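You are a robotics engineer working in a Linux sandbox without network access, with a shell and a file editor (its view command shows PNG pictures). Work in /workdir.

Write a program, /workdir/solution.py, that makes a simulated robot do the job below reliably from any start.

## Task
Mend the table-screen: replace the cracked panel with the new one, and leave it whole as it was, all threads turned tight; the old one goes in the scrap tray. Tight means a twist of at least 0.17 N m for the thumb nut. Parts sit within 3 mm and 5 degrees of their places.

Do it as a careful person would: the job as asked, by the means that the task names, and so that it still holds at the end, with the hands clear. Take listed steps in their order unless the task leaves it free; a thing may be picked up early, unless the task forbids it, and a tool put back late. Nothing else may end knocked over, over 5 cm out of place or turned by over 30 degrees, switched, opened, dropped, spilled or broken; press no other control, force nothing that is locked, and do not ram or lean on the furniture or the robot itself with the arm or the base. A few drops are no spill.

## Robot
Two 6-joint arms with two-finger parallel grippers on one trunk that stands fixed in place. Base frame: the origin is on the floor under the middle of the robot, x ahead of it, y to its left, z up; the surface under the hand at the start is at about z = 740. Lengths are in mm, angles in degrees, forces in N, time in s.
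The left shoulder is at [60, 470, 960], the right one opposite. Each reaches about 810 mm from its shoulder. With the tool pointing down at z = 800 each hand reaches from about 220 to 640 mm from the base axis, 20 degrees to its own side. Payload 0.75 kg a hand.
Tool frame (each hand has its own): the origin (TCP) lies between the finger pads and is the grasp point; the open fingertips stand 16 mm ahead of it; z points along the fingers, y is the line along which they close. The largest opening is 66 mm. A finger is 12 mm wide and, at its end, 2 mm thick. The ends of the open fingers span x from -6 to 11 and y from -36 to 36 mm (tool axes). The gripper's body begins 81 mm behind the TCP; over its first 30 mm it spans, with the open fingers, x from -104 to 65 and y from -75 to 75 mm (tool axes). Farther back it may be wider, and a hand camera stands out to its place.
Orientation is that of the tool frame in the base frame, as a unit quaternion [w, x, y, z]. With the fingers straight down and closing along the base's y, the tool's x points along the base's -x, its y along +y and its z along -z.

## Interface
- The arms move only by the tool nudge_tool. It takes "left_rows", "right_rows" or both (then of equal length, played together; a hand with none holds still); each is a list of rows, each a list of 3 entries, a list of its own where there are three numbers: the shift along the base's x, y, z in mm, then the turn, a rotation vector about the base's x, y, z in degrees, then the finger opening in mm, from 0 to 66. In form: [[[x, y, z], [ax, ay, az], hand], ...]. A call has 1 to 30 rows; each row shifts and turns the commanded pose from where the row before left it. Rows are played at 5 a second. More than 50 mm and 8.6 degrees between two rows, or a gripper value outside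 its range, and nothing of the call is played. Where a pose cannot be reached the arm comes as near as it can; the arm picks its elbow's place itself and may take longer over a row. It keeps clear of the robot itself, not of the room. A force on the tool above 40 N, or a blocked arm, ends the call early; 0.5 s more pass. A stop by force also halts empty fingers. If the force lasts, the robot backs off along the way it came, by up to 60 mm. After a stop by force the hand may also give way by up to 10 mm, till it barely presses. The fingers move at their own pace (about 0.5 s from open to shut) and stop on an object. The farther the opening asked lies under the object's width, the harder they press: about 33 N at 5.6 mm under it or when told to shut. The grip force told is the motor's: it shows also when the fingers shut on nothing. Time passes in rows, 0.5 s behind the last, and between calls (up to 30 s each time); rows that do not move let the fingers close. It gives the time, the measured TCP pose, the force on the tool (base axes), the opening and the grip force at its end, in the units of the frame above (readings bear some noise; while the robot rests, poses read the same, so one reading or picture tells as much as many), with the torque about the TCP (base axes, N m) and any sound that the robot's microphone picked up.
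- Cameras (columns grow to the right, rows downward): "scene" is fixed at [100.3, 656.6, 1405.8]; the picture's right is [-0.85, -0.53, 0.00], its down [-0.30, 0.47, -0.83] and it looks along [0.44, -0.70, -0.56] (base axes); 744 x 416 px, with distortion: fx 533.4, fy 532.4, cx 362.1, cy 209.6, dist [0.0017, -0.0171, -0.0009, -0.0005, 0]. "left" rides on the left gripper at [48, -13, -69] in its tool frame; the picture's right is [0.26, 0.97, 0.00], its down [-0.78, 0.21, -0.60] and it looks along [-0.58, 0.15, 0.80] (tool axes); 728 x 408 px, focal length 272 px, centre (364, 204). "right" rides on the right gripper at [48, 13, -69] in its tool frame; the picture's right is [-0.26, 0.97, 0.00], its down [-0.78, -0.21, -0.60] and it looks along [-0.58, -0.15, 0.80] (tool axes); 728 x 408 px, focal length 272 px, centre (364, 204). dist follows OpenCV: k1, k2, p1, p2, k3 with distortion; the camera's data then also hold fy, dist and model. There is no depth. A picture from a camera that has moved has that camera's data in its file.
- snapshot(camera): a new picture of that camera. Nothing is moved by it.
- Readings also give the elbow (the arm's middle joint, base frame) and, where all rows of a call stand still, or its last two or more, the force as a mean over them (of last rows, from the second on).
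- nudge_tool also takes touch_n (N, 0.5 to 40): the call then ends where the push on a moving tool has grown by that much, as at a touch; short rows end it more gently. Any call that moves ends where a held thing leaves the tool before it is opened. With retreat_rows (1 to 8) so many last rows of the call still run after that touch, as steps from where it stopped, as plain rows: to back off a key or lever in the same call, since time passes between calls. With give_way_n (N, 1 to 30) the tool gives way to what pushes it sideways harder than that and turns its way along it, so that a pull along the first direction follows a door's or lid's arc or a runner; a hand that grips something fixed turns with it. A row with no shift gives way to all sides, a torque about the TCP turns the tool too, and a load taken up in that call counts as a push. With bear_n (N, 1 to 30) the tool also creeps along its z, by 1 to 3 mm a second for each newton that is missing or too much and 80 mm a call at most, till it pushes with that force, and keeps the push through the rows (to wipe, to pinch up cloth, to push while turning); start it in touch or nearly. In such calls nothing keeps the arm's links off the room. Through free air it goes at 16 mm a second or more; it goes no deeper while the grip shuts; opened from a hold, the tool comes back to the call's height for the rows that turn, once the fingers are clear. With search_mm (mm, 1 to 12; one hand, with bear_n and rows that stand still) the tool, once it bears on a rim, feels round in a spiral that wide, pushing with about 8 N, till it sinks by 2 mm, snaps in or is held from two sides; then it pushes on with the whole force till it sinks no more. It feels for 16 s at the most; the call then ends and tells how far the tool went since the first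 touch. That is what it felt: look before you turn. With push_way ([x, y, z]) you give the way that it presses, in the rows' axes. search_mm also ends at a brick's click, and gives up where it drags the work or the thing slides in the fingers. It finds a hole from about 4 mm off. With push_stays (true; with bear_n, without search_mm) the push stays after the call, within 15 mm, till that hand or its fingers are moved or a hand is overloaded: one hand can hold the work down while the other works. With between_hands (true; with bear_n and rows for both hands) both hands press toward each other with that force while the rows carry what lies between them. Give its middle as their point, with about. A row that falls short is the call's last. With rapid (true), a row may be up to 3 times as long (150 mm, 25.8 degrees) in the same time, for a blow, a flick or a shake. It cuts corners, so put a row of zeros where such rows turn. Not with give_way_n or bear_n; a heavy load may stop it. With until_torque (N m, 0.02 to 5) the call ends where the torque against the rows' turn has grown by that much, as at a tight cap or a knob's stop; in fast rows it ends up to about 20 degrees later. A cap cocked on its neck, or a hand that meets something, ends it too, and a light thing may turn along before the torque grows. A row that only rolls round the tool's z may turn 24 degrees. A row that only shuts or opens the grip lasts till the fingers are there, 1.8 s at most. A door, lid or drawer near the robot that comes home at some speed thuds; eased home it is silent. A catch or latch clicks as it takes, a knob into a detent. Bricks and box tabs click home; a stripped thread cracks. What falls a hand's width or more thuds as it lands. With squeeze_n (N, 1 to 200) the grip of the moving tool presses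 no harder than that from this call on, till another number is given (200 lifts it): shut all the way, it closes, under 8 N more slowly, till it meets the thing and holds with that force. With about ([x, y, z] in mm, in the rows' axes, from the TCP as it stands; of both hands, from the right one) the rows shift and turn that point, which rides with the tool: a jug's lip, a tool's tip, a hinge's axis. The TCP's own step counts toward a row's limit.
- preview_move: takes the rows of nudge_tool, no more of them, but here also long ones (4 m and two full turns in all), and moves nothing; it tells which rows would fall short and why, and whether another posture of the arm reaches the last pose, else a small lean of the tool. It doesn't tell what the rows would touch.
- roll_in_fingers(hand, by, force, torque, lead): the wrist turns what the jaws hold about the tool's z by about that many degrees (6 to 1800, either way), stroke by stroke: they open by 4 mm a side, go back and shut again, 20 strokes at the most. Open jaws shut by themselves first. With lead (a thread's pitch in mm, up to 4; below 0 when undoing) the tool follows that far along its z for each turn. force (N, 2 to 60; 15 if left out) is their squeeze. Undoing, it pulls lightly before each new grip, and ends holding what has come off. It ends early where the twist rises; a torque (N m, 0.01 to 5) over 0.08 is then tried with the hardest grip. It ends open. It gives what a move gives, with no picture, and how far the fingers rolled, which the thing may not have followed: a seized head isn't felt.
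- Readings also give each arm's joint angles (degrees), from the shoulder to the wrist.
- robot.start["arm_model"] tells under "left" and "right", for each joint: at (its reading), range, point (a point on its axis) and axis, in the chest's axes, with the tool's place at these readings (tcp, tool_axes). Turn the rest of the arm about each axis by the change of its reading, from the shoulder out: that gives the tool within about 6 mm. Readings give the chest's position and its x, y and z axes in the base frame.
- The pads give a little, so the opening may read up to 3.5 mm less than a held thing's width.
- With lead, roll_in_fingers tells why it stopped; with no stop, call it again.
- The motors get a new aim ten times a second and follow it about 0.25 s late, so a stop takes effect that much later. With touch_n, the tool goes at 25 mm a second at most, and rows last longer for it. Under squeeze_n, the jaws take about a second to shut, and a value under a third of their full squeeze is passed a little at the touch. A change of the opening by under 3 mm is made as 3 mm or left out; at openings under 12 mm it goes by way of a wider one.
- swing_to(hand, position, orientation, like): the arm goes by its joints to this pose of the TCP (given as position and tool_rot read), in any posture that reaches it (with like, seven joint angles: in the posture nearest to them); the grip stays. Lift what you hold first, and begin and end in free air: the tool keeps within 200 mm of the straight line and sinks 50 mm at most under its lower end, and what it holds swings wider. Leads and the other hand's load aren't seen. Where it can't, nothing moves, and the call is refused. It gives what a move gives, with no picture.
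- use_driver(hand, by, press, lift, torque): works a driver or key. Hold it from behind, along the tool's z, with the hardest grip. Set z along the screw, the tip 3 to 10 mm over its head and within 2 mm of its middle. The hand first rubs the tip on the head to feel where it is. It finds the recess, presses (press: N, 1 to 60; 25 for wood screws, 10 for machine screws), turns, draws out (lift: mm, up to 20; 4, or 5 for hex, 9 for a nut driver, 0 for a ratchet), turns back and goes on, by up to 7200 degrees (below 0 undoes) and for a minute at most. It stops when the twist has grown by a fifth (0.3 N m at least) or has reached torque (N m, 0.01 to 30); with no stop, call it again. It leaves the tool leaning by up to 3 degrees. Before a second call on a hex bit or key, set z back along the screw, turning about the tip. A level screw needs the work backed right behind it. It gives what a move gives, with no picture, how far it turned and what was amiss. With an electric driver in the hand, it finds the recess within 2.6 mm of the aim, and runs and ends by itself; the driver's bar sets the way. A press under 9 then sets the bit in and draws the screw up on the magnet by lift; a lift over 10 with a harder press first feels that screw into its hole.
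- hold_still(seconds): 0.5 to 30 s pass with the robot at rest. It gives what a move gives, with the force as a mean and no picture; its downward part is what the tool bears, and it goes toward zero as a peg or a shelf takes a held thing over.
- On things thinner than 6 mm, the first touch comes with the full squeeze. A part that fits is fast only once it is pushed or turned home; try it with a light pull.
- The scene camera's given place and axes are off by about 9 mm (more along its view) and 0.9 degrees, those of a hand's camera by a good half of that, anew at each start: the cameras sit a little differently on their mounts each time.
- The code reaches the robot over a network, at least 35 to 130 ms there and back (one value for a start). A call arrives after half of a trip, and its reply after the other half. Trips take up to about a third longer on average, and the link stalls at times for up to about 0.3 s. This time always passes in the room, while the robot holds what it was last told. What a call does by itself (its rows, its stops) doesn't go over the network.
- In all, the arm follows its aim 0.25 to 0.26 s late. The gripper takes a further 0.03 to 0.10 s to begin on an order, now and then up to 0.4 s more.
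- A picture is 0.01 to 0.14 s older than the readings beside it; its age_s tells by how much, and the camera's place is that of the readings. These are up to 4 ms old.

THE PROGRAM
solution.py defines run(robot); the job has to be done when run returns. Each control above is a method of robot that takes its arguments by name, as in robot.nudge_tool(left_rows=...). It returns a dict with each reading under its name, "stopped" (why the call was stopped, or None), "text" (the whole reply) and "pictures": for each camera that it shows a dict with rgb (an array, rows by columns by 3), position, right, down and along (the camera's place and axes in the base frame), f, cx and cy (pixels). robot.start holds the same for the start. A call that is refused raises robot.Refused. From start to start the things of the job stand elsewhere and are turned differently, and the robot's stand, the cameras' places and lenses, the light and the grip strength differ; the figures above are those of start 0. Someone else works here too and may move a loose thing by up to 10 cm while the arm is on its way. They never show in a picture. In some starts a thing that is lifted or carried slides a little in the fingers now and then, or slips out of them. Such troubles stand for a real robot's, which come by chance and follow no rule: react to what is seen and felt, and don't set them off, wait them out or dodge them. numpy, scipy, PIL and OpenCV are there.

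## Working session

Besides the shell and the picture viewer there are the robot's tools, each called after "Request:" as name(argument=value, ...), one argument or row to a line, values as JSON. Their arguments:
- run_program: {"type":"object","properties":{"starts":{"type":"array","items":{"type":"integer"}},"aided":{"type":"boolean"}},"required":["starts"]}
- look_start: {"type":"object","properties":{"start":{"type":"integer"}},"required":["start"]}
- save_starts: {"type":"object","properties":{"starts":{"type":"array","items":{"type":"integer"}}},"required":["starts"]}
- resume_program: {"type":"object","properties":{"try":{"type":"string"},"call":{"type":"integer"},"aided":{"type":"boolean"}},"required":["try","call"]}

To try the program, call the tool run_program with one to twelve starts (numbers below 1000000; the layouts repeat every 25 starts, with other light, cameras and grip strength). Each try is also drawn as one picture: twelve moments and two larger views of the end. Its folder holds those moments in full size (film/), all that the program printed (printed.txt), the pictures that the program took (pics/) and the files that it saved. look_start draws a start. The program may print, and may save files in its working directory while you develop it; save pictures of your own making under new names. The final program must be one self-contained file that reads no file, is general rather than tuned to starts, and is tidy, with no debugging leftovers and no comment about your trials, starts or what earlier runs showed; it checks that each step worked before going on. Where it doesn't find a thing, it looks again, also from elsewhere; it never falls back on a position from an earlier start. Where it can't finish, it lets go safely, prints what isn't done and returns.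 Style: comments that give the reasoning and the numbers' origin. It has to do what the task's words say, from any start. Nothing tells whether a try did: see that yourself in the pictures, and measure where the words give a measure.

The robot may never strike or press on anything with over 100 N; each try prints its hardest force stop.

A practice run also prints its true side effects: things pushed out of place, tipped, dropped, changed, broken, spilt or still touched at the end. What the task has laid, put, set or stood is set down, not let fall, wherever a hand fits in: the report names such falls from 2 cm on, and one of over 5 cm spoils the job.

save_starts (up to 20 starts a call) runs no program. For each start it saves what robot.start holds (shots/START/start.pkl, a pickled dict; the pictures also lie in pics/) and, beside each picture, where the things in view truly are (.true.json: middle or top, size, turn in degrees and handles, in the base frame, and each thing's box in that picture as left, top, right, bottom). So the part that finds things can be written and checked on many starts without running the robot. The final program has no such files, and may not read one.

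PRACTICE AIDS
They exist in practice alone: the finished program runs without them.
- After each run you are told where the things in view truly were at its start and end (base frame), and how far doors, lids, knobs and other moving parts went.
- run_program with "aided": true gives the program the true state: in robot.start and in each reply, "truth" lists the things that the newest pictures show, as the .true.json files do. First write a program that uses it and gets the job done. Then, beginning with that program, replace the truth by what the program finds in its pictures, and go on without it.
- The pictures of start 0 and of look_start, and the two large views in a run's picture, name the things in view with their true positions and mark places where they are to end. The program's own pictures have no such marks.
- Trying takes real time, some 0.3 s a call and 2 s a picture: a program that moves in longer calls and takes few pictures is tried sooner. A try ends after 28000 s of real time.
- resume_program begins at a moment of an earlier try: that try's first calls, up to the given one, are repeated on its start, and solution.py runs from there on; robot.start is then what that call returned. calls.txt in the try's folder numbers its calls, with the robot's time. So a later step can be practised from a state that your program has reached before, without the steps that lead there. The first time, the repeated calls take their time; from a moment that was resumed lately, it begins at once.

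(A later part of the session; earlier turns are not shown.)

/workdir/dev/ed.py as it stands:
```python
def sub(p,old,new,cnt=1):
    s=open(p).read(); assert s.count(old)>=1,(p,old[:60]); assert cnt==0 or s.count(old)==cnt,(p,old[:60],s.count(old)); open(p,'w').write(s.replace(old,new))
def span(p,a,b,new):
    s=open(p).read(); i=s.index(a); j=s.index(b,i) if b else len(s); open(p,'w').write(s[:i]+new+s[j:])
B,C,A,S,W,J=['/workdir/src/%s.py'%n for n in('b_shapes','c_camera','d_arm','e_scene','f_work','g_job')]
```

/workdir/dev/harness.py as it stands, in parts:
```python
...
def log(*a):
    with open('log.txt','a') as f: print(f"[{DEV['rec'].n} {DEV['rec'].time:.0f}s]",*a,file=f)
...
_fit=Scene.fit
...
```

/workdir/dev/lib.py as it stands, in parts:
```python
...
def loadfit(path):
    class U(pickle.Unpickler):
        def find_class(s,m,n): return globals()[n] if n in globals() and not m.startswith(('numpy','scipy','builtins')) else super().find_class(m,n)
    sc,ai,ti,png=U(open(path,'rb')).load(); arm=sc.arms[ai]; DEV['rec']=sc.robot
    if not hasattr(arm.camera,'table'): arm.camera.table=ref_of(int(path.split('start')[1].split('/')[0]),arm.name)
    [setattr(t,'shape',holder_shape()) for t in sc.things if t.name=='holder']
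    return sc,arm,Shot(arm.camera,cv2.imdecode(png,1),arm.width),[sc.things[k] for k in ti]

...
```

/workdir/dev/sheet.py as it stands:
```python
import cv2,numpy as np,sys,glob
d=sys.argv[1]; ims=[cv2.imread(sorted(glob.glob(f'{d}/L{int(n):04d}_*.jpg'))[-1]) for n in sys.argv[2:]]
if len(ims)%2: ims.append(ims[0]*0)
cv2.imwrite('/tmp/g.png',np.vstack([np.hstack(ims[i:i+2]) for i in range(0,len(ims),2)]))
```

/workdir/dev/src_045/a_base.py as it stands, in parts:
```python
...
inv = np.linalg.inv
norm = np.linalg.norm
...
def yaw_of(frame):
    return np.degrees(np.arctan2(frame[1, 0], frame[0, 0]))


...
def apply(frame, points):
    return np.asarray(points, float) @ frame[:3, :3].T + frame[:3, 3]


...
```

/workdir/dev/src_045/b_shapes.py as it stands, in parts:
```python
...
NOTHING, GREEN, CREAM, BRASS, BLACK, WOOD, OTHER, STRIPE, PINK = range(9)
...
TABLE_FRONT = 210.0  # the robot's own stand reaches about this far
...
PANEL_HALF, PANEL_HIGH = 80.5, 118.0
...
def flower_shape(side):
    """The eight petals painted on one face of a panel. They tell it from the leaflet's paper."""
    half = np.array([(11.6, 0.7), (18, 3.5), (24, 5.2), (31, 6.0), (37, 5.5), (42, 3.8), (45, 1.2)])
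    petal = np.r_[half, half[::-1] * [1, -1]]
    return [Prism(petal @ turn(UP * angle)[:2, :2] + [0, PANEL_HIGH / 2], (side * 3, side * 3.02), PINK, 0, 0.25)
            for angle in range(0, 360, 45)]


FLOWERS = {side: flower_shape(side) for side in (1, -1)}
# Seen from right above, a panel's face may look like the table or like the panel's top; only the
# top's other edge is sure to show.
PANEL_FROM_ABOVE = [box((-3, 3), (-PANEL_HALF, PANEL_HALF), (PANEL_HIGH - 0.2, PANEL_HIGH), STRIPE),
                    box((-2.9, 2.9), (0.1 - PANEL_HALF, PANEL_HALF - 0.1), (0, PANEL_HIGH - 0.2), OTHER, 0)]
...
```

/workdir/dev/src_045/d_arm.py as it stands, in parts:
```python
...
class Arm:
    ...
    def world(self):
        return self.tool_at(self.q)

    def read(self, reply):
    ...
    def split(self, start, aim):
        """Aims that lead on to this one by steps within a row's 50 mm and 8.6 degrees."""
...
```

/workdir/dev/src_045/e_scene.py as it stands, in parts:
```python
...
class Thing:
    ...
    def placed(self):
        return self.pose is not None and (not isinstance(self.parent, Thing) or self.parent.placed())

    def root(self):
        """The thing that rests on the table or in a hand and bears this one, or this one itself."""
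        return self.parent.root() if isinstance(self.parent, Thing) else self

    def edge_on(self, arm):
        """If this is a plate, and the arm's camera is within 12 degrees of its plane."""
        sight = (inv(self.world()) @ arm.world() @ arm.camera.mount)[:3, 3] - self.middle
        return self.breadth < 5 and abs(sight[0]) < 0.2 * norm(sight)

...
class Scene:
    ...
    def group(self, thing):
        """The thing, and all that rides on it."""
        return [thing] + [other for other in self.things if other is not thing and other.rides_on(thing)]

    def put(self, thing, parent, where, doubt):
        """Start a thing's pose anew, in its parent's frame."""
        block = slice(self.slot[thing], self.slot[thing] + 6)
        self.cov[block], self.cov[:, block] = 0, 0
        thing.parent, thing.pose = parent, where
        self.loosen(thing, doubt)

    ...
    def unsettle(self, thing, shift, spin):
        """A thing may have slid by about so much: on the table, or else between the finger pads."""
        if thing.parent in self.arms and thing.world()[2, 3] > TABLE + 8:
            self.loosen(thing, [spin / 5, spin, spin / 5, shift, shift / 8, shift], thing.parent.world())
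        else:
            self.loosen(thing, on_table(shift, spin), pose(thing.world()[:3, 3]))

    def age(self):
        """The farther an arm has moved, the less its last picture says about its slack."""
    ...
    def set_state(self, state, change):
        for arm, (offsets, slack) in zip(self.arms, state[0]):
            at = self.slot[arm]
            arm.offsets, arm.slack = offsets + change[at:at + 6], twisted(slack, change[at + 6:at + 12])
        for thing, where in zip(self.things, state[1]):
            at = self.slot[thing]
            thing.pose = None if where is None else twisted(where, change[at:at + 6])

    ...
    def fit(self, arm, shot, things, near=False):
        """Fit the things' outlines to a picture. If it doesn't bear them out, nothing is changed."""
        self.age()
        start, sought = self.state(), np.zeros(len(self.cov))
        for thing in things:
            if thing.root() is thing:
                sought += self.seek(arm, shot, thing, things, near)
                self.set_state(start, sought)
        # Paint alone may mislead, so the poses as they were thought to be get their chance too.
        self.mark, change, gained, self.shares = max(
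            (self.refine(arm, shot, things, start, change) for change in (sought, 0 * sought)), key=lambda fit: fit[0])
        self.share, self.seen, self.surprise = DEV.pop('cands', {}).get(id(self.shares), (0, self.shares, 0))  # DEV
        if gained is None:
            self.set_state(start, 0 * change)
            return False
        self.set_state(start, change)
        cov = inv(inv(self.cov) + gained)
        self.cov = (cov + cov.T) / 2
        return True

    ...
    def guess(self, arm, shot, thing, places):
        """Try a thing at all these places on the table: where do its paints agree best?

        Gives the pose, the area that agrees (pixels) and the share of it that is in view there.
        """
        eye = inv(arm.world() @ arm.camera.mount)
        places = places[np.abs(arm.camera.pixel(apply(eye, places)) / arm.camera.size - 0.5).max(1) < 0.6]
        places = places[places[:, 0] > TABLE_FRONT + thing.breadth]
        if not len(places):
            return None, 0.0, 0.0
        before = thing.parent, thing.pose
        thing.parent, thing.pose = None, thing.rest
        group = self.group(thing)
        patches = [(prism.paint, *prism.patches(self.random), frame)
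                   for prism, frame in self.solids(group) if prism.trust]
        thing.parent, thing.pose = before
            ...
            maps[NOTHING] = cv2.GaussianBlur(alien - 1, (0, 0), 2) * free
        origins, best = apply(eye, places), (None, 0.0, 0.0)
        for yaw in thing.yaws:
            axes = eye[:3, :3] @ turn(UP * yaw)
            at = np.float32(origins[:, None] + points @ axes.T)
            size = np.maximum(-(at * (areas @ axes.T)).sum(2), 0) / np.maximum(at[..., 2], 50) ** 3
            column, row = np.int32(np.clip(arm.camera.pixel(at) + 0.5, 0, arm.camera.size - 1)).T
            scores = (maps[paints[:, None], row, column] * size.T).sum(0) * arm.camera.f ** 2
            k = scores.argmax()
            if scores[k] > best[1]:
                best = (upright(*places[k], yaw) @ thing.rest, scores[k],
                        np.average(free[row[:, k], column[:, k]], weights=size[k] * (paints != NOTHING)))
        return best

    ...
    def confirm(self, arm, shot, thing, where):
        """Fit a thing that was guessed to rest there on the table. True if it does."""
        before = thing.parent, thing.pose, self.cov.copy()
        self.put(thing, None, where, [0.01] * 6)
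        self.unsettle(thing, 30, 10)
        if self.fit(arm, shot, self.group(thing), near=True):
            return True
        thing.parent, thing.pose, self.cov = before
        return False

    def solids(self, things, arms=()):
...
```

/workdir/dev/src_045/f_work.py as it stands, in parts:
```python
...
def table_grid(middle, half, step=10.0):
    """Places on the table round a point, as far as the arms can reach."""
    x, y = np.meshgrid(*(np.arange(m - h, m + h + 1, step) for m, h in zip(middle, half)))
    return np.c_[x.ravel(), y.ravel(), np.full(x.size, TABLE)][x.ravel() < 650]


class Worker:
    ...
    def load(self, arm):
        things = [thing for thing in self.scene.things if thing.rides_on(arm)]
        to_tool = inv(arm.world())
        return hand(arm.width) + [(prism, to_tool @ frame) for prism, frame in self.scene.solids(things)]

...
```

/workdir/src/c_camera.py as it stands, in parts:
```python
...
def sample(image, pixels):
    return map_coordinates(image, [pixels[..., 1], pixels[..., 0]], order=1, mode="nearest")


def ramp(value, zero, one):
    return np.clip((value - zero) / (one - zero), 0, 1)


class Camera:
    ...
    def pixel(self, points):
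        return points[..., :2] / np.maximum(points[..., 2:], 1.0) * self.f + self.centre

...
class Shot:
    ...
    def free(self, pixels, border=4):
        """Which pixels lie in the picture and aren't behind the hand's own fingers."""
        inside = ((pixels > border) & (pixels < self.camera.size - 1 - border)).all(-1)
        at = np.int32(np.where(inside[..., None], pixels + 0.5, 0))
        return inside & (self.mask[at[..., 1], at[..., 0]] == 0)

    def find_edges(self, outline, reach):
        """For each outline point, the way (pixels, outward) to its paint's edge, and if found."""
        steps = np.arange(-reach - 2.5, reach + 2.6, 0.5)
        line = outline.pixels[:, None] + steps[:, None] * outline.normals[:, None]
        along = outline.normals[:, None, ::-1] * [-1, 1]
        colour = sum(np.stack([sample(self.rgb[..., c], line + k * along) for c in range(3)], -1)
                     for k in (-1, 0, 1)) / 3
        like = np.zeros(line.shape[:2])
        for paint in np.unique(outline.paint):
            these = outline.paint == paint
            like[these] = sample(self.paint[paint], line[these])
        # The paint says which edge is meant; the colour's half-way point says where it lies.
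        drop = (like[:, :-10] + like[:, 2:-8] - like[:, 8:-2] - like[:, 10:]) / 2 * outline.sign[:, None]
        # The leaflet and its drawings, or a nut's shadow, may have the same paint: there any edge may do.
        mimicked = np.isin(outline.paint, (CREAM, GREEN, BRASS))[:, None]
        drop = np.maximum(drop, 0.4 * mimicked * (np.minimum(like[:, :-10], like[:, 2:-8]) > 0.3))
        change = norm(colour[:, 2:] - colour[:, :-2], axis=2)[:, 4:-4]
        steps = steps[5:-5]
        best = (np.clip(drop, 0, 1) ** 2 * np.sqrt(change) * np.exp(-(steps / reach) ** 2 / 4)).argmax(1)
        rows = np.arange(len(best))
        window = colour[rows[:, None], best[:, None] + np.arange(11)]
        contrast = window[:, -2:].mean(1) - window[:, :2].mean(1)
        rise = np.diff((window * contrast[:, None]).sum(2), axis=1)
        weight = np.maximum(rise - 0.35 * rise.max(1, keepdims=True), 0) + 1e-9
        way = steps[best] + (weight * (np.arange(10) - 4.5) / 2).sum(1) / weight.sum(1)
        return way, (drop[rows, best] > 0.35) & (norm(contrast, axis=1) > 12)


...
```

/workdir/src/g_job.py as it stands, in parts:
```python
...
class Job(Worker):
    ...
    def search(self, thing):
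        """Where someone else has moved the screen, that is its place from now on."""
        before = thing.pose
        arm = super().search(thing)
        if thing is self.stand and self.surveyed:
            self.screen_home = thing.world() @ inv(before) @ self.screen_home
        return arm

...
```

View /tmp/g.png

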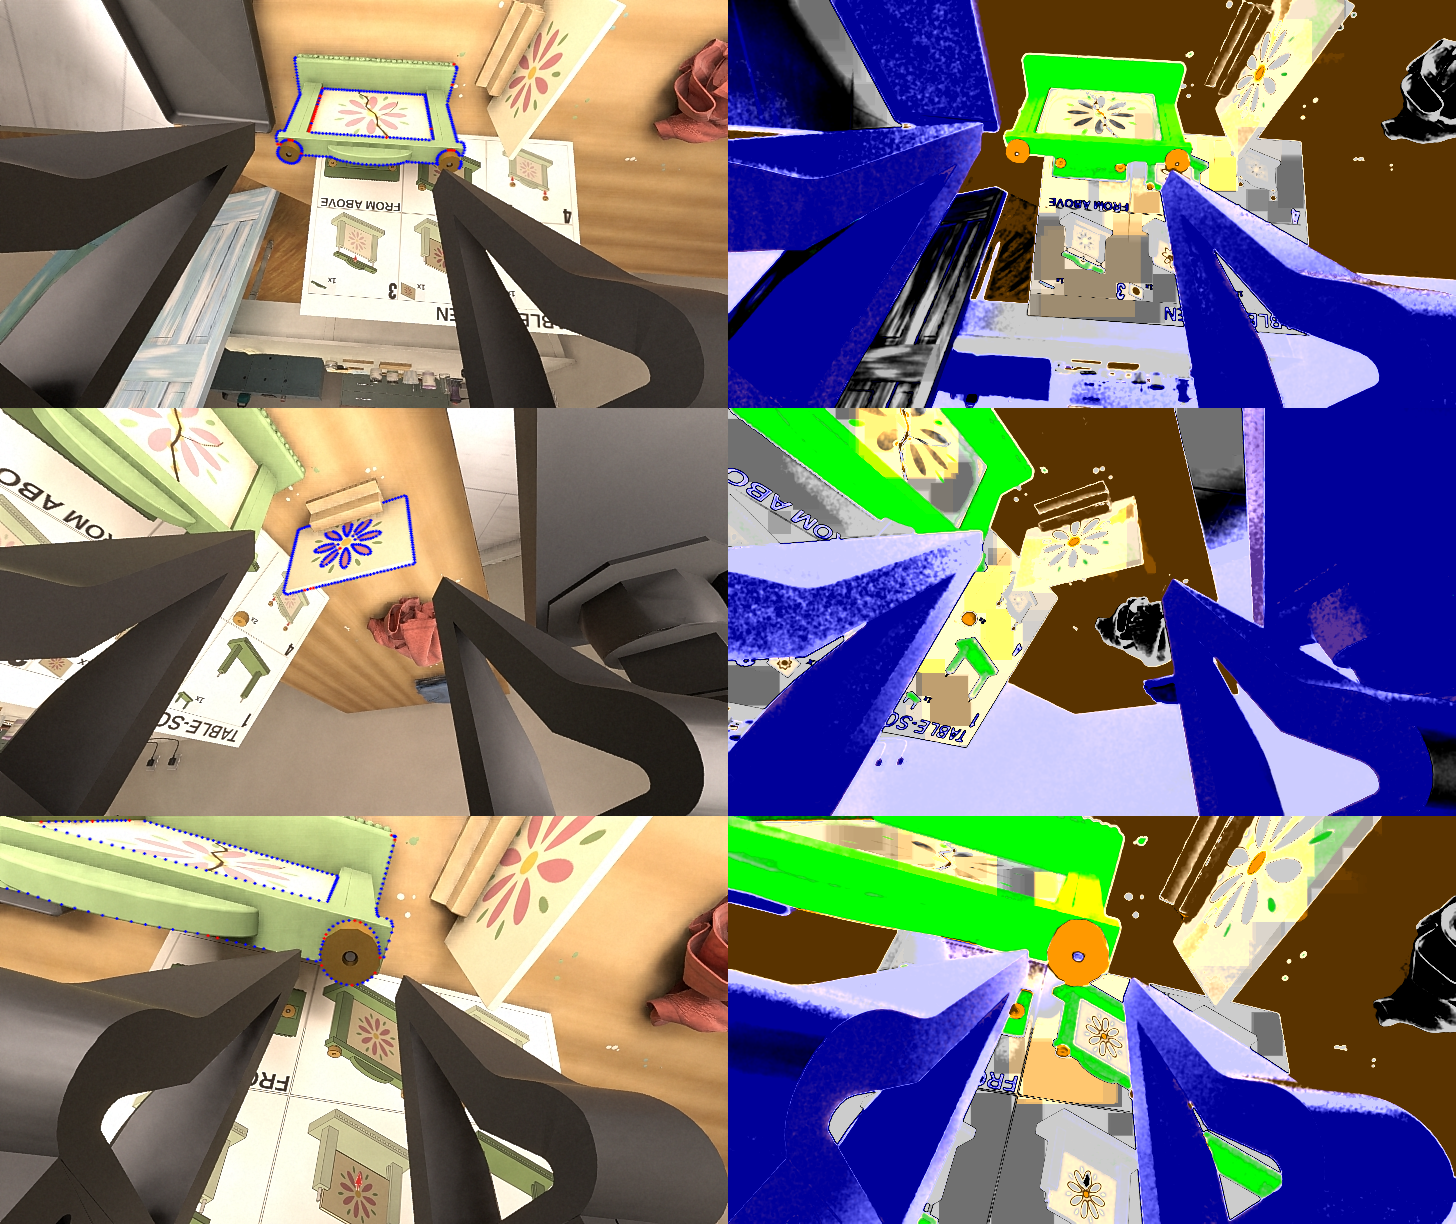

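```bash
cd /workdir; cat > dev/regr.py <<'E'
exec(open('/workdir/dev/lib.py').read())
import random
best=pickle.load(open('/tmp/best.pkl','rb'))
fs=[f for f in sorted(glob.glob('/workdir/runs/04[45]_start*/L*.pkl')) if int(f.split('start')[1].split('/')[0]) in best and 'start105' not in f]
random.seed(int(sys.argv[1])); out=[]
for f in random.sample(fs,int(sys.argv[2])):
    r=[]
    for ld in(loadfit,loadfit2):
        sc,arm,shot,things=ld(f); ok=_fit(sc,arm,shot,things); r+=[ok,sc.share]
    out.append(r)
    if r[0]!=r[2] or abs(r[1]-r[3])>0.1: print(f[14:],r,[t.name for t in things if t.root() is t])
print(np.mean(out,0))
E
(OMP_NUM_THREADS=1 timeout 500 python3 dev/regr.py 1 150 > /tmp/r1.txt 2>&1 &) ; grep -n "new\|TROUBLE" runs/045_start101/log.txt | head -30; ls runs/045_start101/L00[2-4]*.jpg
```

```text
9:[29 92s]   fit l FAIL 0.46 new:0.46/80 s1.0 new(214.0,386.0,748.0|0.0 0.0 174.0)
10:[31 99s]   fit l 0.61 new:0.61/58 s0.7 new(211.7,331.5,748.0|0.0 0.0 0.3)
44:[114 336s] TROUBLE the left arm was stopped in row 7 (left hand): the force on the tool passed its limit at 40 N (the readings are from after the stop); the commanded pose is now the measured one
79:[195 524s] TROUBLE test drop
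127:[279 770s] STEP fetch new panel
128:[282 782s]   fit l FAIL 0.09 new:0.09/89 s1.4 new(212.9,331.6,748.0|0.0 0.0 0.5)
129:[286 796s]   fit l FAIL 0.31 new:0.31/39 s1.0 new(326.0,330.0,748.0|0.0 0.0 90.0)
130:[297 841s]   fit l FAIL 0.54 new:0.54/69 s2.4 new(218.0,580.0,748.0|0.0 0.0 24.0)
131:[299 848s]   fit l FAIL 0.14 new:0.14/62 s1.6 new(218.0,660.0,748.0|0.0 0.0 90.0)
132:[305 873s]   fit l 0.69 new:0.69/78 s4.1 new(467.3,332.2,748.1|-0.1 0.0 84.7)
133:[309 888s]   fit l 0.88 new:0.88/33 s1.6 new(470.1,332.2,748.0|-0.1 0.0 85.3)
136:[317 921s]   fit r 0.95 new:0.97/118 screen:0.91/82 s1.4 new(0.7,0.3,106.2|-127.2 127.1 -0.4) screen(385.1,101.8,739.8|0.3 0.2 -2.0)
137:[320 936s]   fit r 0.99 new:0.99/59 screen:0.99/38 s2.2 new(0.7,0.5,105.6|-126.9 127.3 -0.5) screen(386.0,101.8,739.9|0.3 0.2 -2.0)
138:[323 941s]   fit r 0.98 new:0.99/69 screen:0.97/47 s3.6 new(0.4,0.7,107.2|-126.8 127.5 -0.5) screen(386.1,102.0,739.5|0.4 0.1 -1.8)
140:[326 946s]   fit r 0.97 new:0.99/68 screen:0.94/47 s2.4 new(0.7,0.7,108.2|-126.8 127.6 -0.5) screen(386.1,101.6,739.2|0.5 0.1 -1.8)
142:[331 954s]   fit r 0.94 new:0.98/61 screen:0.90/44 s2.1 new(1.0,0.6,109.0|126.8 -127.3 0.3) screen(385.8,100.9,738.9|0.5 0.1 -1.9)
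144:[334 962s]   fit r 0.94 new:0.97/51 screen:0.91/43 s1.8 new(1.0,0.9,109.7|126.7 -127.4 0.2) screen(385.6,99.9,738.6|0.5 0.1 -1.9)
146:[336 968s]   fit r 0.96 new:0.97/34 screen:0.95/54 s1.0 new(1.1,0.8,110.0|126.9 -127.6 0.7) screen(385.5,99.5,738.4|0.5 0.2 -1.8)
148:[338 973s]   fit r 0.91 new:1.00/17 screen:0.88/48 s1.2 new(1.1,1.1,110.0|-126.8 127.5 -0.4) screen(385.6,99.8,738.2|0.6 0.2 -1.9)
150:[342 979s]   fit r 0.92 screen:0.90/68 new:0.97/28 s1.1 screen(385.5,99.8,737.9|0.5 0.3 -1.9)
158:[357 1034s]   fit r 0.92 rail:0.81/48 screen:0.98/78 new:0.92/44 s3.0 rail(1.1,0.0,19.1|-127.6 126.8 0.4) screen(385.2,100.6,738.4|0.4 0.3 -2.1)
159:[359 1042s]   fit r 0.98 rail:0.95/30 screen:1.00/64 new:0.96/19 s2.1 rail(1.2,-0.0,18.6|-127.3 127.2 0.2) screen(385.8,100.2,738.7|0.3 0.2 -1.9)
160:[362 1048s]   fit r 0.97 rail:0.95/37 screen:0.97/73 new:0.97/31 s2.2 rail(1.0,0.0,18.8|-127.1 127.4 -0.4) screen(386.4,100.4,738.8|0.3 0.3 -2.0)
162:[364 1052s]   fit r 0.97 rail:0.98/37 screen:0.98/72 new:0.94/31 s1.1 rail(0.8,0.0,19.0|126.8 -127.5 1.0) screen(386.5,100.3,738.6|0.3 0.3 -2.0)
164:[368 1059s]   fit r 0.99 rail:0.99/36 screen:1.00/69 new:0.96/29 s1.2 rail(1.0,-0.0,19.4|126.5 -127.7 1.3) screen(386.5,100.0,738.4|0.3 0.2 -2.0)
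166:[371 1064s]   fit r 0.98 rail:0.92/34 screen:1.00/66 new:1.00/14 s0.7 rail(1.3,0.0,19.5|-126.7 127.7 -0.7) screen(386.6,99.8,738.3|0.4 0.2 -2.0)
168:[373 1068s]   fit r 0.97 rail:0.90/34 screen:1.00/66 new:1.00/14 s0.5 rail(1.5,-0.0,19.6|-126.5 127.6 -0.3) screen(386.7,99.8,738.2|0.4 0.2 -2.0)
170:[375 1072s]   fit r 1.00 rail:1.00/24 screen:1.00/56 new:1.00/14 s0.4 rail(1.3,-0.0,19.6|-126.5 127.4 -0.2) screen(386.8,99.8,738.2|0.4 0.2 -2.0)
172:[379 1078s]   fit r 1.00 screen:1.00/58 rail:0.99/40 new:1.00/14 s1.0 screen(386.8,99.9,738.1|0.4 0.3 -2.0)
182:[392 1118s]   fit l 0.91 nutL:0.65/20 screen:0.94/16 rail:0.94/48 new:1.00/36 s2.2 nutL(-1.6,1.2,22.0|-0.0 178.2 0.9) screen(386.4,100.0,738.6|0.4 0.2 -2.2)
runs/045_start101/L0021_03l.jpg
runs/045_start101/L0023_04l.jpg
runs/045_start101/L0026_05r.jpg
runs/045_start101/L0029_06l.jpg
runs/045_start101/L0031_07l.jpg
runs/045_start101/L0034_08r.jpg
runs/045_start101/L0038_09r.jpg
runs/045_start101/L0045_10r.jpg
runs/045_start101/L0047_11r.jpg
```

```bash
cd /workdir; python3 dev/sheet.py runs/045_start101 21 23 29 31 297 305 309 286
```

```text
(no output)
```

View /tmp/g.png

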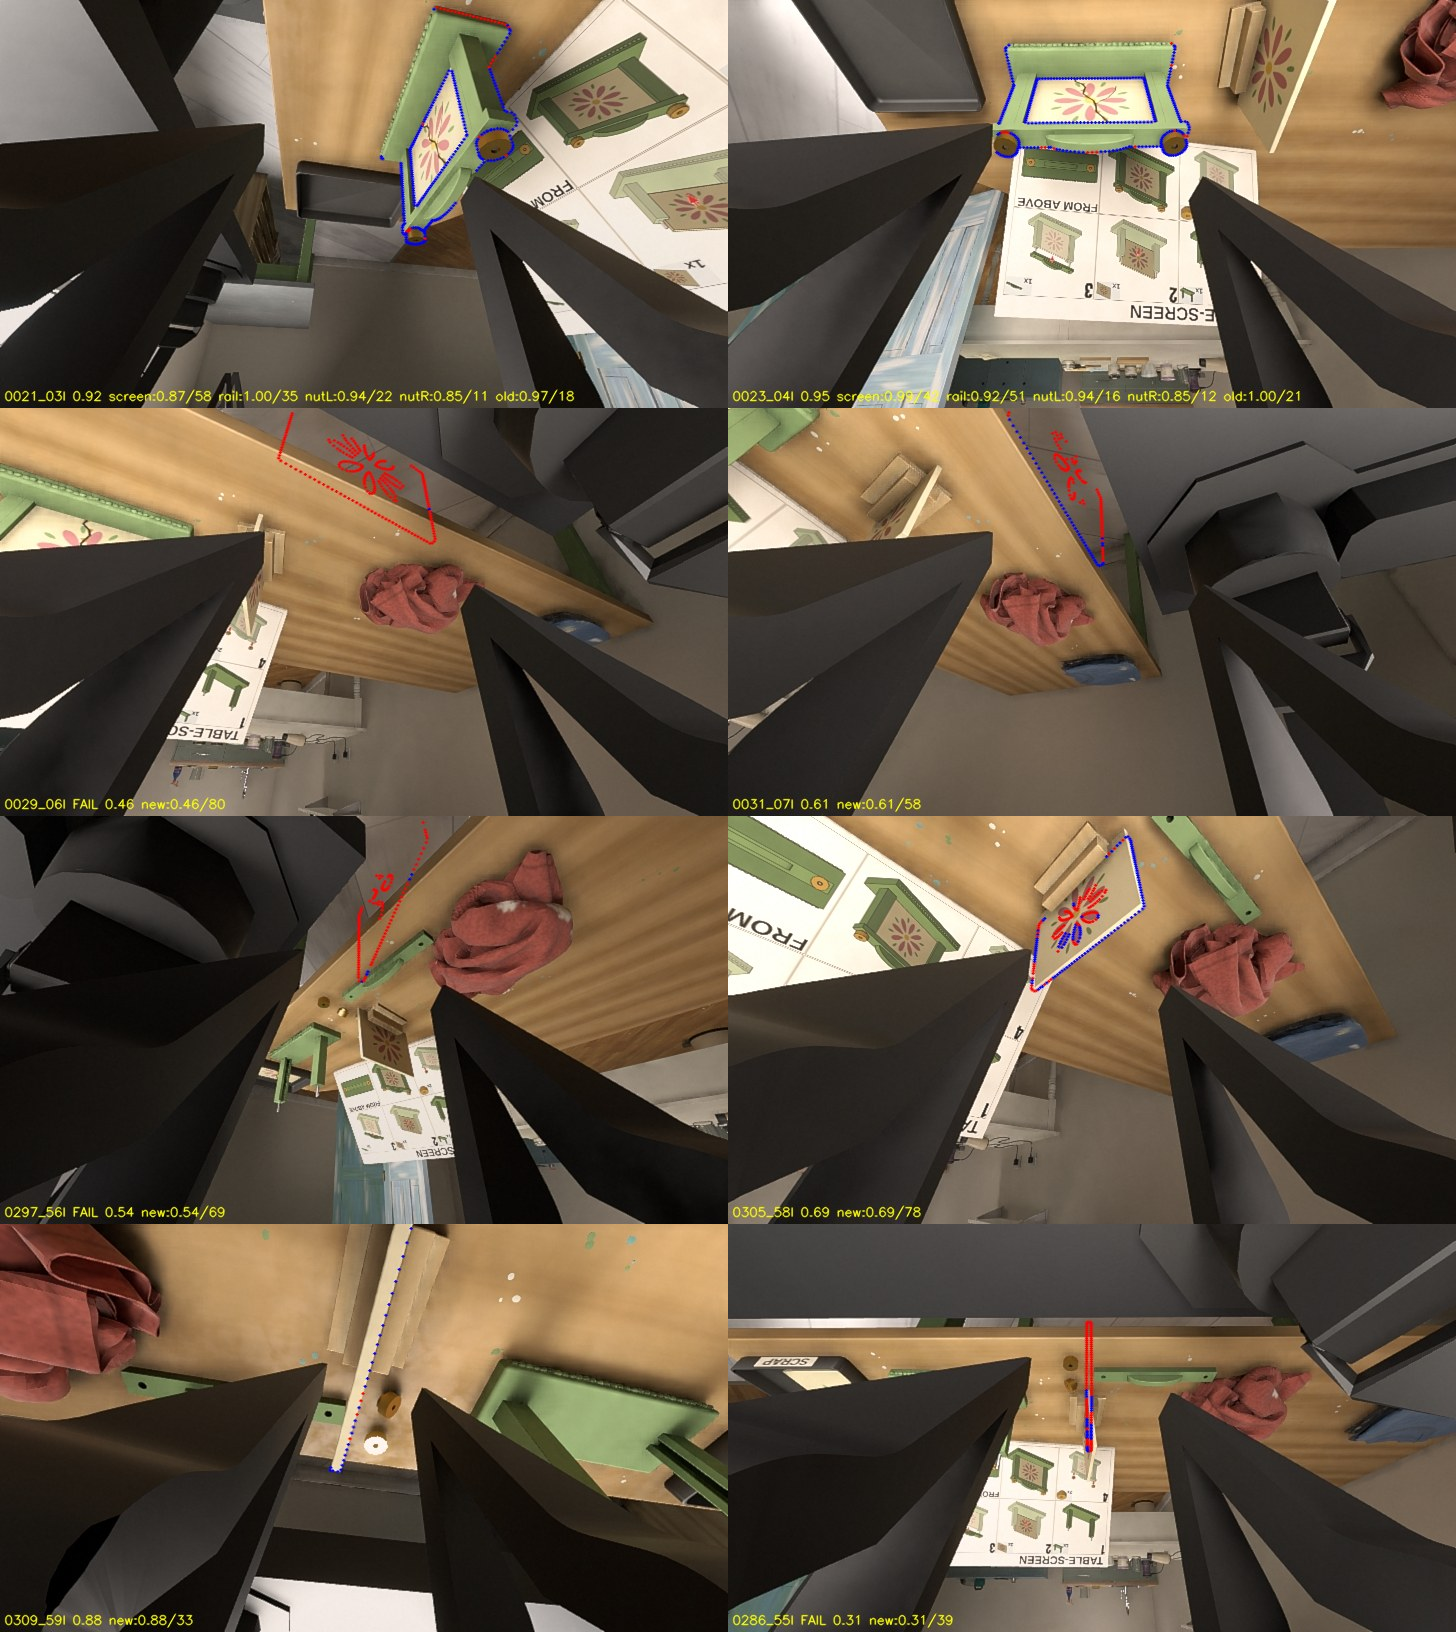

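```bash
cd /workdir; cat /tmp/r1.txt; cat > /tmp/t.py <<'E'
exec(open('/workdir/dev/lib.py').read())
ims=[]
for n in (23,31,297,305):
    f=glob.glob(f'/workdir/runs/045_start101/L{n:04d}*.pkl')[0]
    sc,arm,shot,things=loadfit(f)
    p=shot.paint; ims.append(np.hstack([np.uint8(shot.rgb),np.uint8(255*np.clip(np.dstack([p[PINK],p[CREAM]*.8,p[STRIPE]]),0,1))]))
cv2.imwrite('/tmp/g.png',np.vstack(ims)[...,::-1])
E
OMP_NUM_THREADS=1 python3 /tmp/t.py; ls runs/045_start101/pics | head -12
```

```text
000_left.json
000_left.png
000_right.json
000_right.png
000_scene.json
000_scene.png
003_left.json
003_left.png
005_left.json
005_left.png
010_right.json
010_right.png
```

View /tmp/g.png

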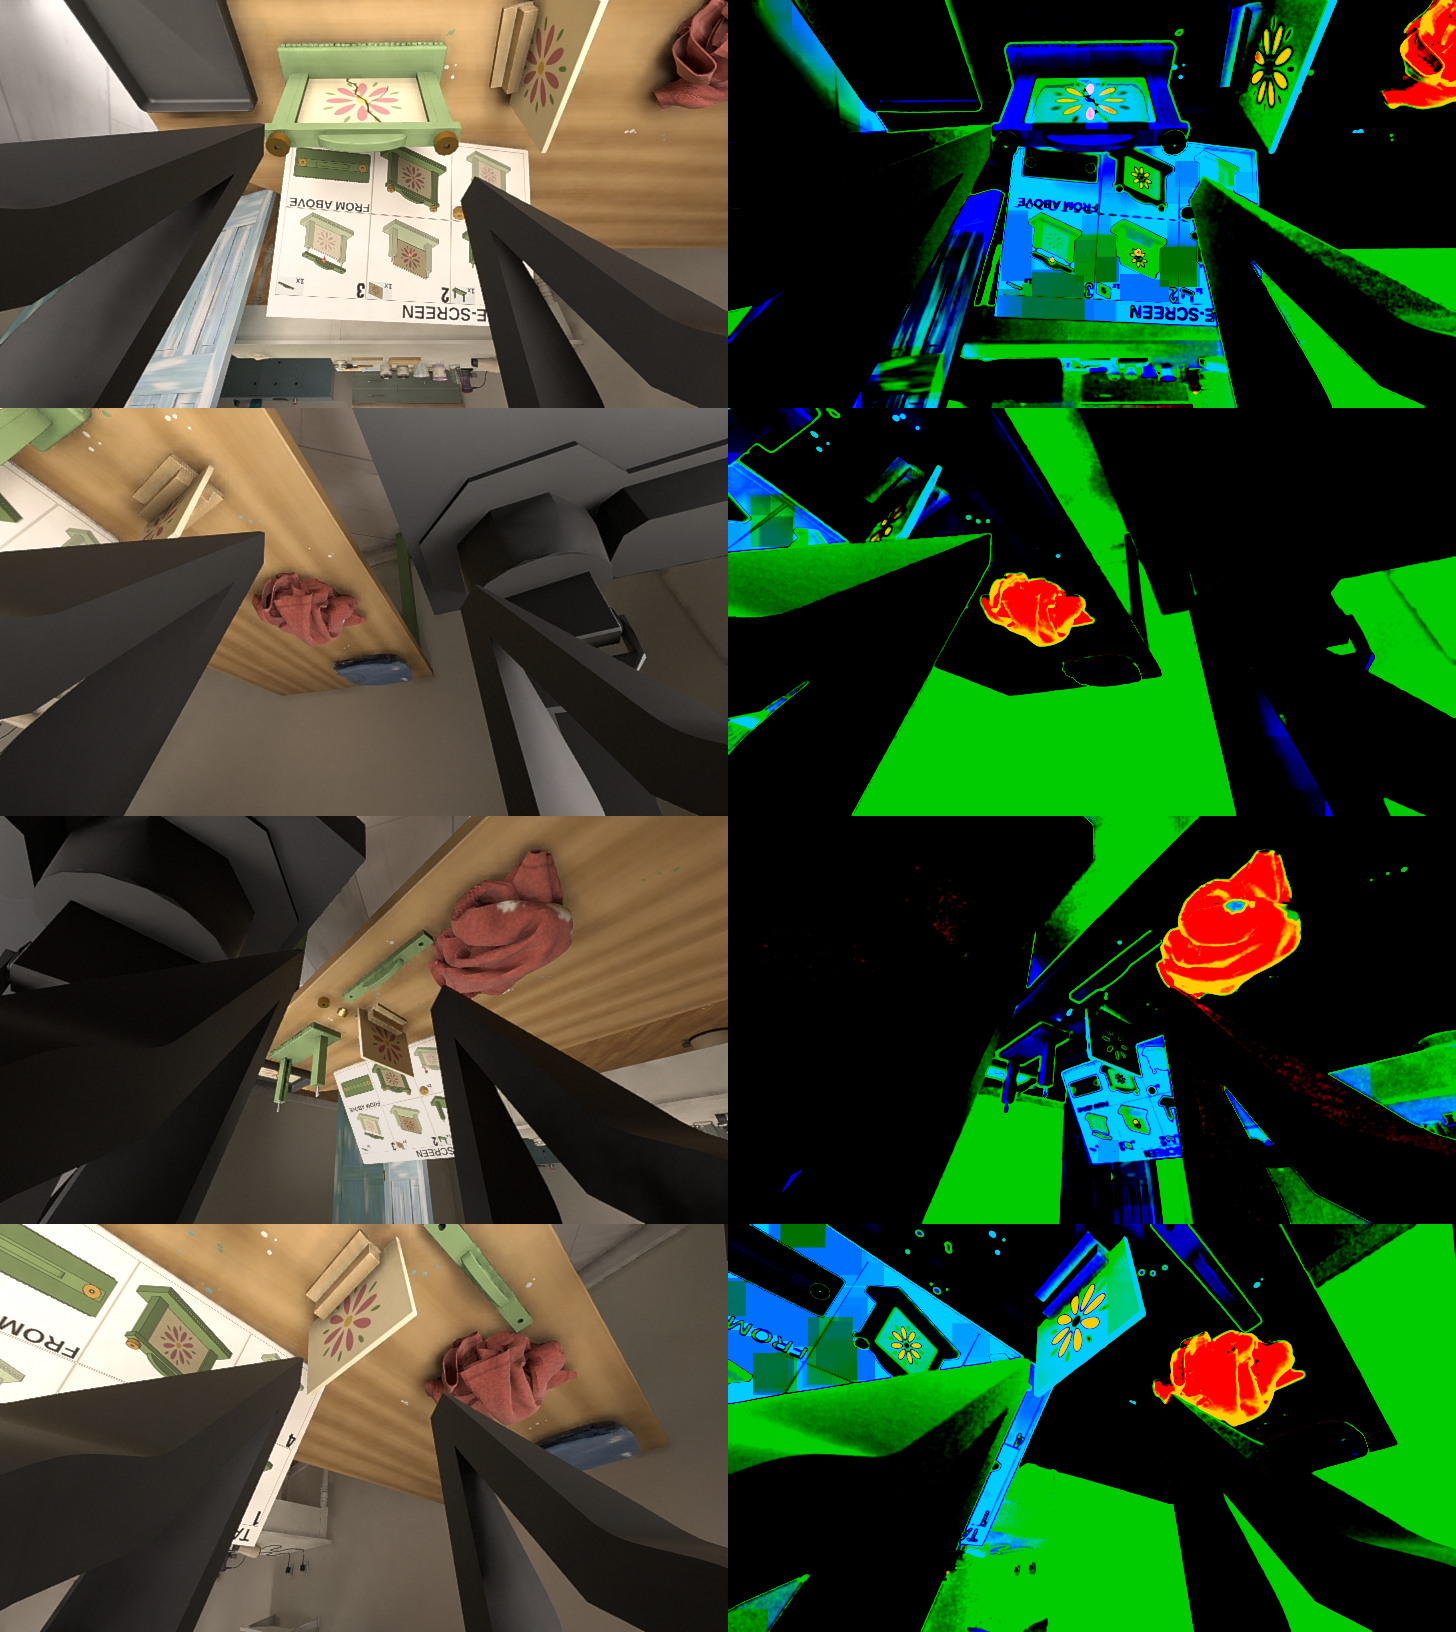

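```bash
cd /workdir; cat > /tmp/t.py <<'E'
exec(open('/workdir/dev/lib.py').read())
import re
best=pickle.load(open('/tmp/best.pkl','rb'))
disc=np.array([(0,y,59+z) for y in range(-40,41,5) for z in range(-40,41,5) if 12<np.hypot(y,z)<42],float)
rows=[]
for d in sorted(glob.glob('/workdir/runs/04[345]_start*')):
    n=int(d.split('start')[1])
    if not os.path.exists(d+'/log.txt'): continue
    for l in open(d+'/log.txt'):
        m=re.match(r'\[(\d+) \d+s\]   fit (.) (FAIL )?([\d.]+) new:\S+ s\S+ new\(([\d.]+),([\d.]+),74',l)
        if m and not m[3]:
            f=sorted(glob.glob(f'{d}/L{int(m[1]):04d}_*.pkl'))[-1]
            sc,arm,shot,things=(loadfit2 if n in best else loadfit)(f); ok=_fit(sc,arm,shot,things); t=things[0]
            if t.edge_on(arm): continue
            px=arm.camera.pixel(apply(inv(arm.world()@arm.camera.mount)@t.world(),disc)); fr=shot.free(px)
            s=(inv(t.world())@arm.world()@arm.camera.mount)[:3,3]-t.middle
            rows.append((f[14:],ok,round(sc.share,2),round(fr.mean(),2),round(sample(shot.paint[PINK],px)[fr].mean(),2) if fr.any() else -1,round(sample(shot.paint[PINK]*shot.paint[CREAM],px)[fr].mean(),2) if fr.any() else -1,round(s[0]/norm(s),2),round(norm(s))))
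for r in sorted(rows,key=lambda r:r[5])[:22]: print(*r)
print(len(rows),np.percentile([r[5] for r in rows],[5,25,50,75,95]))
E
OMP_NUM_THREADS=1 python3 /tmp/t.py; cat /tmp/r1.txt
```

```text
045_start101/L0031_07l.pkl True 0.61 1.0 0.0 0.0 -0.26 310
045_start111/L0034_08l.pkl True 0.85 1.0 0.21 0.12 -0.24 375
044_start22/L0030_07l.pkl True 0.96 1.0 0.23 0.22 -0.24 344
044_start20/L0040_07r.pkl True 0.96 1.0 0.32 0.27 -0.28 308
044_start21/L0028_06l.pkl True 0.94 1.0 0.27 0.27 -0.41 342
045_start110/L0032_08l.pkl True 0.96 1.0 0.31 0.3 -0.45 345
044_start19/L0029_06l.pkl True 0.97 1.0 0.31 0.31 -0.34 332
044_start24/L0030_08l.pkl True 0.97 1.0 0.31 0.31 -0.35 323
045_start110/L0222_43l.pkl True 0.97 1.0 0.33 0.31 -0.43 302
044_start21/L0244_45l.pkl True 0.98 1.0 0.32 0.32 -0.43 301
044_start16/L0028_07l.pkl True 0.94 1.0 0.33 0.33 -0.46 347
044_start24/L0215_43l.pkl True 1.0 1.0 0.33 0.33 -0.44 302
044_start6/L0029_07l.pkl True 0.97 1.0 0.34 0.34 -0.39 371
044_start23/L0230_45l.pkl True 0.97 1.0 0.35 0.35 -0.43 299
045_start111/L0235_50l.pkl True 0.78 1.0 0.39 0.35 0.44 301
044_start16/L0208_41l.pkl True 0.99 1.0 0.36 0.36 -0.43 301
044_start19/L0231_45l.pkl True 0.97 1.0 0.36 0.36 -0.43 300
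045_start122/L0033_07l.pkl True 0.98 1.0 0.37 0.37 -0.36 313
044_start23/L0030_07l.pkl True 0.97 1.0 0.38 0.38 -0.44 331
045_start101/L0305_58l.pkl True 0.69 1.0 0.39 0.38 -0.41 334
045_start109/L0270_49l.pkl True 0.96 1.0 0.38 0.38 -0.43 300
045_start112/L0236_46l.pkl True 0.93 1.0 0.4 0.38 -0.43 300
45 [0.23 0.33 0.39 0.42 0.46]
```

```bash
cd /workdir; cat > /tmp/e.py <<'E'
exec(open('/workdir/dev/ed.py').read())
sub(B,'''FLOWERS = {side: flower_shape(side) for side in (1, -1)}
''','''FLOWERS = {side: flower_shape(side) for side in (1, -1)}
BLOOM = np.array([(0, y, PANEL_HIGH / 2 + z) for y, z in product(range(-40, 41, 8), repeat=2)
                  if 12 < np.hypot(y, z) < 42])  # points all over the flower
''')
sub(C,'''    def find_edges(self''','''    def petals(self, points):
        """The share of these points (camera frame) that show petals: 0.12 to 0.46 on a panel's flower."""
        pixels = self.camera.pixel(points)
        return (sample(self.paint[PINK], pixels) * sample(self.paint[CREAM], pixels) * self.free(pixels)).mean(-1)

    def find_edges(self''')
sub(S,'''            k = scores.argmax()
''','''            if thing.breadth < 5:
                # Walls and floors may have a panel's colour too, but they have no flower.
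                scores *= 0.1 + 0.9 * ramp(shot.petals(origins[:, None] + apply(thing.rest, BLOOM) @ axes.T), 0.02, 0.15)
            k = scores.argmax()
''')
sub(S,'''        before = thing.parent, thing.pose, self.cov.copy()
        self.put(thing, None, where, [0.01] * 6)
        self.unsettle(thing, 30, 10)
        if self.fit(arm, shot, self.group(thing), near=True):
            return True
        thing.parent, thing.pose, self.cov = before
        return False
''','''        self.age()
        parent, state, cov = thing.parent, self.state(), self.cov.copy()
        self.put(thing, None, where, [0.01] * 6)
        self.unsettle(thing, 30, 10)
        if self.fit(arm, shot, self.group(thing), near=True):
            flower = apply(inv(arm.world() @ arm.camera.mount) @ thing.world(), BLOOM)
            if thing.breadth > 5 or shot.petals(flower) > 0.05:
                return True
        thing.parent, self.cov = parent, cov
        self.set_state(state, np.zeros(len(cov)))
        return False
''')
sub(S,"places = places[places[:, 0] > TABLE_FRONT + thing.breadth]","places = places[places[:, 0] > TABLE_FRONT + max(part.breadth for part in self.group(thing))]")
E
python3 /tmp/e.py; grep -n "edge_on" src/*.py; cat /tmp/r1.txt
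```

```text
src/e_scene.py:45:    def edge_on(self, arm):
src/e_scene.py:142:                if thing.edge_on(arm):
src/f_work.py:182:                if found and norm(near - target) < 90 and not thing.edge_on(arm):
```

```bash
cd /workdir; cat > /tmp/t.py <<'E'
exec(open('/workdir/dev/lib.py').read())
import re
best=pickle.load(open('/tmp/best.pkl','rb'))
ds=sorted(glob.glob('/workdir/runs/045_start*'))+[best[n] for n in(1,3,5,6,10,13,17,20,24)]
for d in ds:
    n=int(d.split('start')[1]); L=open(d+'/log.txt').read().split('\n')
    true=[re.search(r'new\(([\d.]+),([\d.]+),74',l) for l in L if 'FAIL' not in l]; true=[(float(m[1]),float(m[2])) for m in true if m][:2]
    out=[]
    for f in sorted(glob.glob(d+'/L00[123]*.pkl'))[1:6]:
        sc,arm,shot,things=(loadfit2 if n in best else loadfit)(f)
        if things[0].name!='screen' or not _fit(sc,arm,shot,things): continue
        new=sc.things[5]
        if new.placed(): continue
        w,a,s=sc.guess(arm,shot,new,table_grid((420,0),(220,650),16))
        if w is not None: out.append((round(a*s),round(w[0,3]),round(w[1,3]),round(yaw_of(w))))
    print(n,true[-1:],sorted(out)[::-1],flush=True)
E
OMP_NUM_THREADS=1 python3 /tmp/t.py; cat /tmp/r1.txt
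```

```text
101 [(467.3, 332.2)] [(906, 456, 310, 102), (806, 488, 342, 90), (158, 616, -618, 102)]
103 [(341.1, 155.3)] [(2153, 344, 182, 96), (761, 344, 150, 114), (89, 632, -650, 108), (11, 472, -74, 144)]
104 [(407.7, 271.9)] [(4270, 424, 262, 90), (3773, 408, 294, 78), (122, 632, -650, 102)]
105 [(387.9, 231.6)] [(4466, 360, 230, 84), (3197, 376, 262, 84), (528, 360, 230, 66), (181, 424, -570, 102)]
107 [(382.8, 270.1)] [(3998, 376, 278, 84), (3904, 392, 278, 84), (3375, 360, 278, 84), (101, 632, -634, 108)]
109 [(378.9, 214.7)] [(3982, 392, 214, 78), (3384, 376, 214, 66), (2369, 392, 214, 84), (177, 504, 198, 90)]
110 [(410.8, 218.3)] [(3345, 408, 230, 84), (3180, 408, 230, 66), (1721, 424, 214, 78), (30, 632, -650, 120)]
111 [(395.1, 318.4)] [(4878, 408, 326, 90), (3054, 424, 326, 96), (2450, 392, 342, 108), (166, 632, -490, 102)]
112 [(345.1, 138.0)] [(3131, 344, 150, 84), (1641, 344, 134, 90), (148, 600, -650, 102), (1, 376, 70, 144)]
115 [(370.7, 180.3)] [(5672, 376, 182, 90), (3110, 360, 198, 84), (1315, 424, 198, 108), (0, 632, -394, 18)]
120 [(424.5, 176.8)] [(1718, 440, 182, 108), (104, 632, -650, 114), (93, 472, 182, 66), (38, 472, 214, 114)]
122 [(368.8, 263.3)] [(4148, 392, 262, 78), (3167, 376, 278, 72), (861, 360, 262, 42), (147, 632, -650, 108)]
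044_start3/L0315_71l.pkl [False, np.float64(0.804542753842399), True, np.float64(0.8477432784143043)] ['rail', 'screen']
044_start6/L0308_64r.pkl [True, np.float64(0.8200066497701259), True, np.float64(0.9658085797037131)] ['rail', 'screen']
044_start6/L0310_65r.pkl [True, np.float64(0.8364535278870573), True, np.float64(0.9851175994725286)] ['rail', 'screen']
[0.98 0.94 0.99 0.94]Traceback (most recent call last):
  File "/tmp/t.py", line 14, in <module>
    w,a,s=sc.guess(arm,shot,new,table_grid((420,0),(220,650),16))
          ~~~~~~~~^^^^^^^^^^^^^^^^^^^^^^^^^^^^^^^^^^^^^^^^^^^^^^^
  File "<string>", line 1129, in guess
AttributeError: 'Thing' object has no attribute 'shelves'
```

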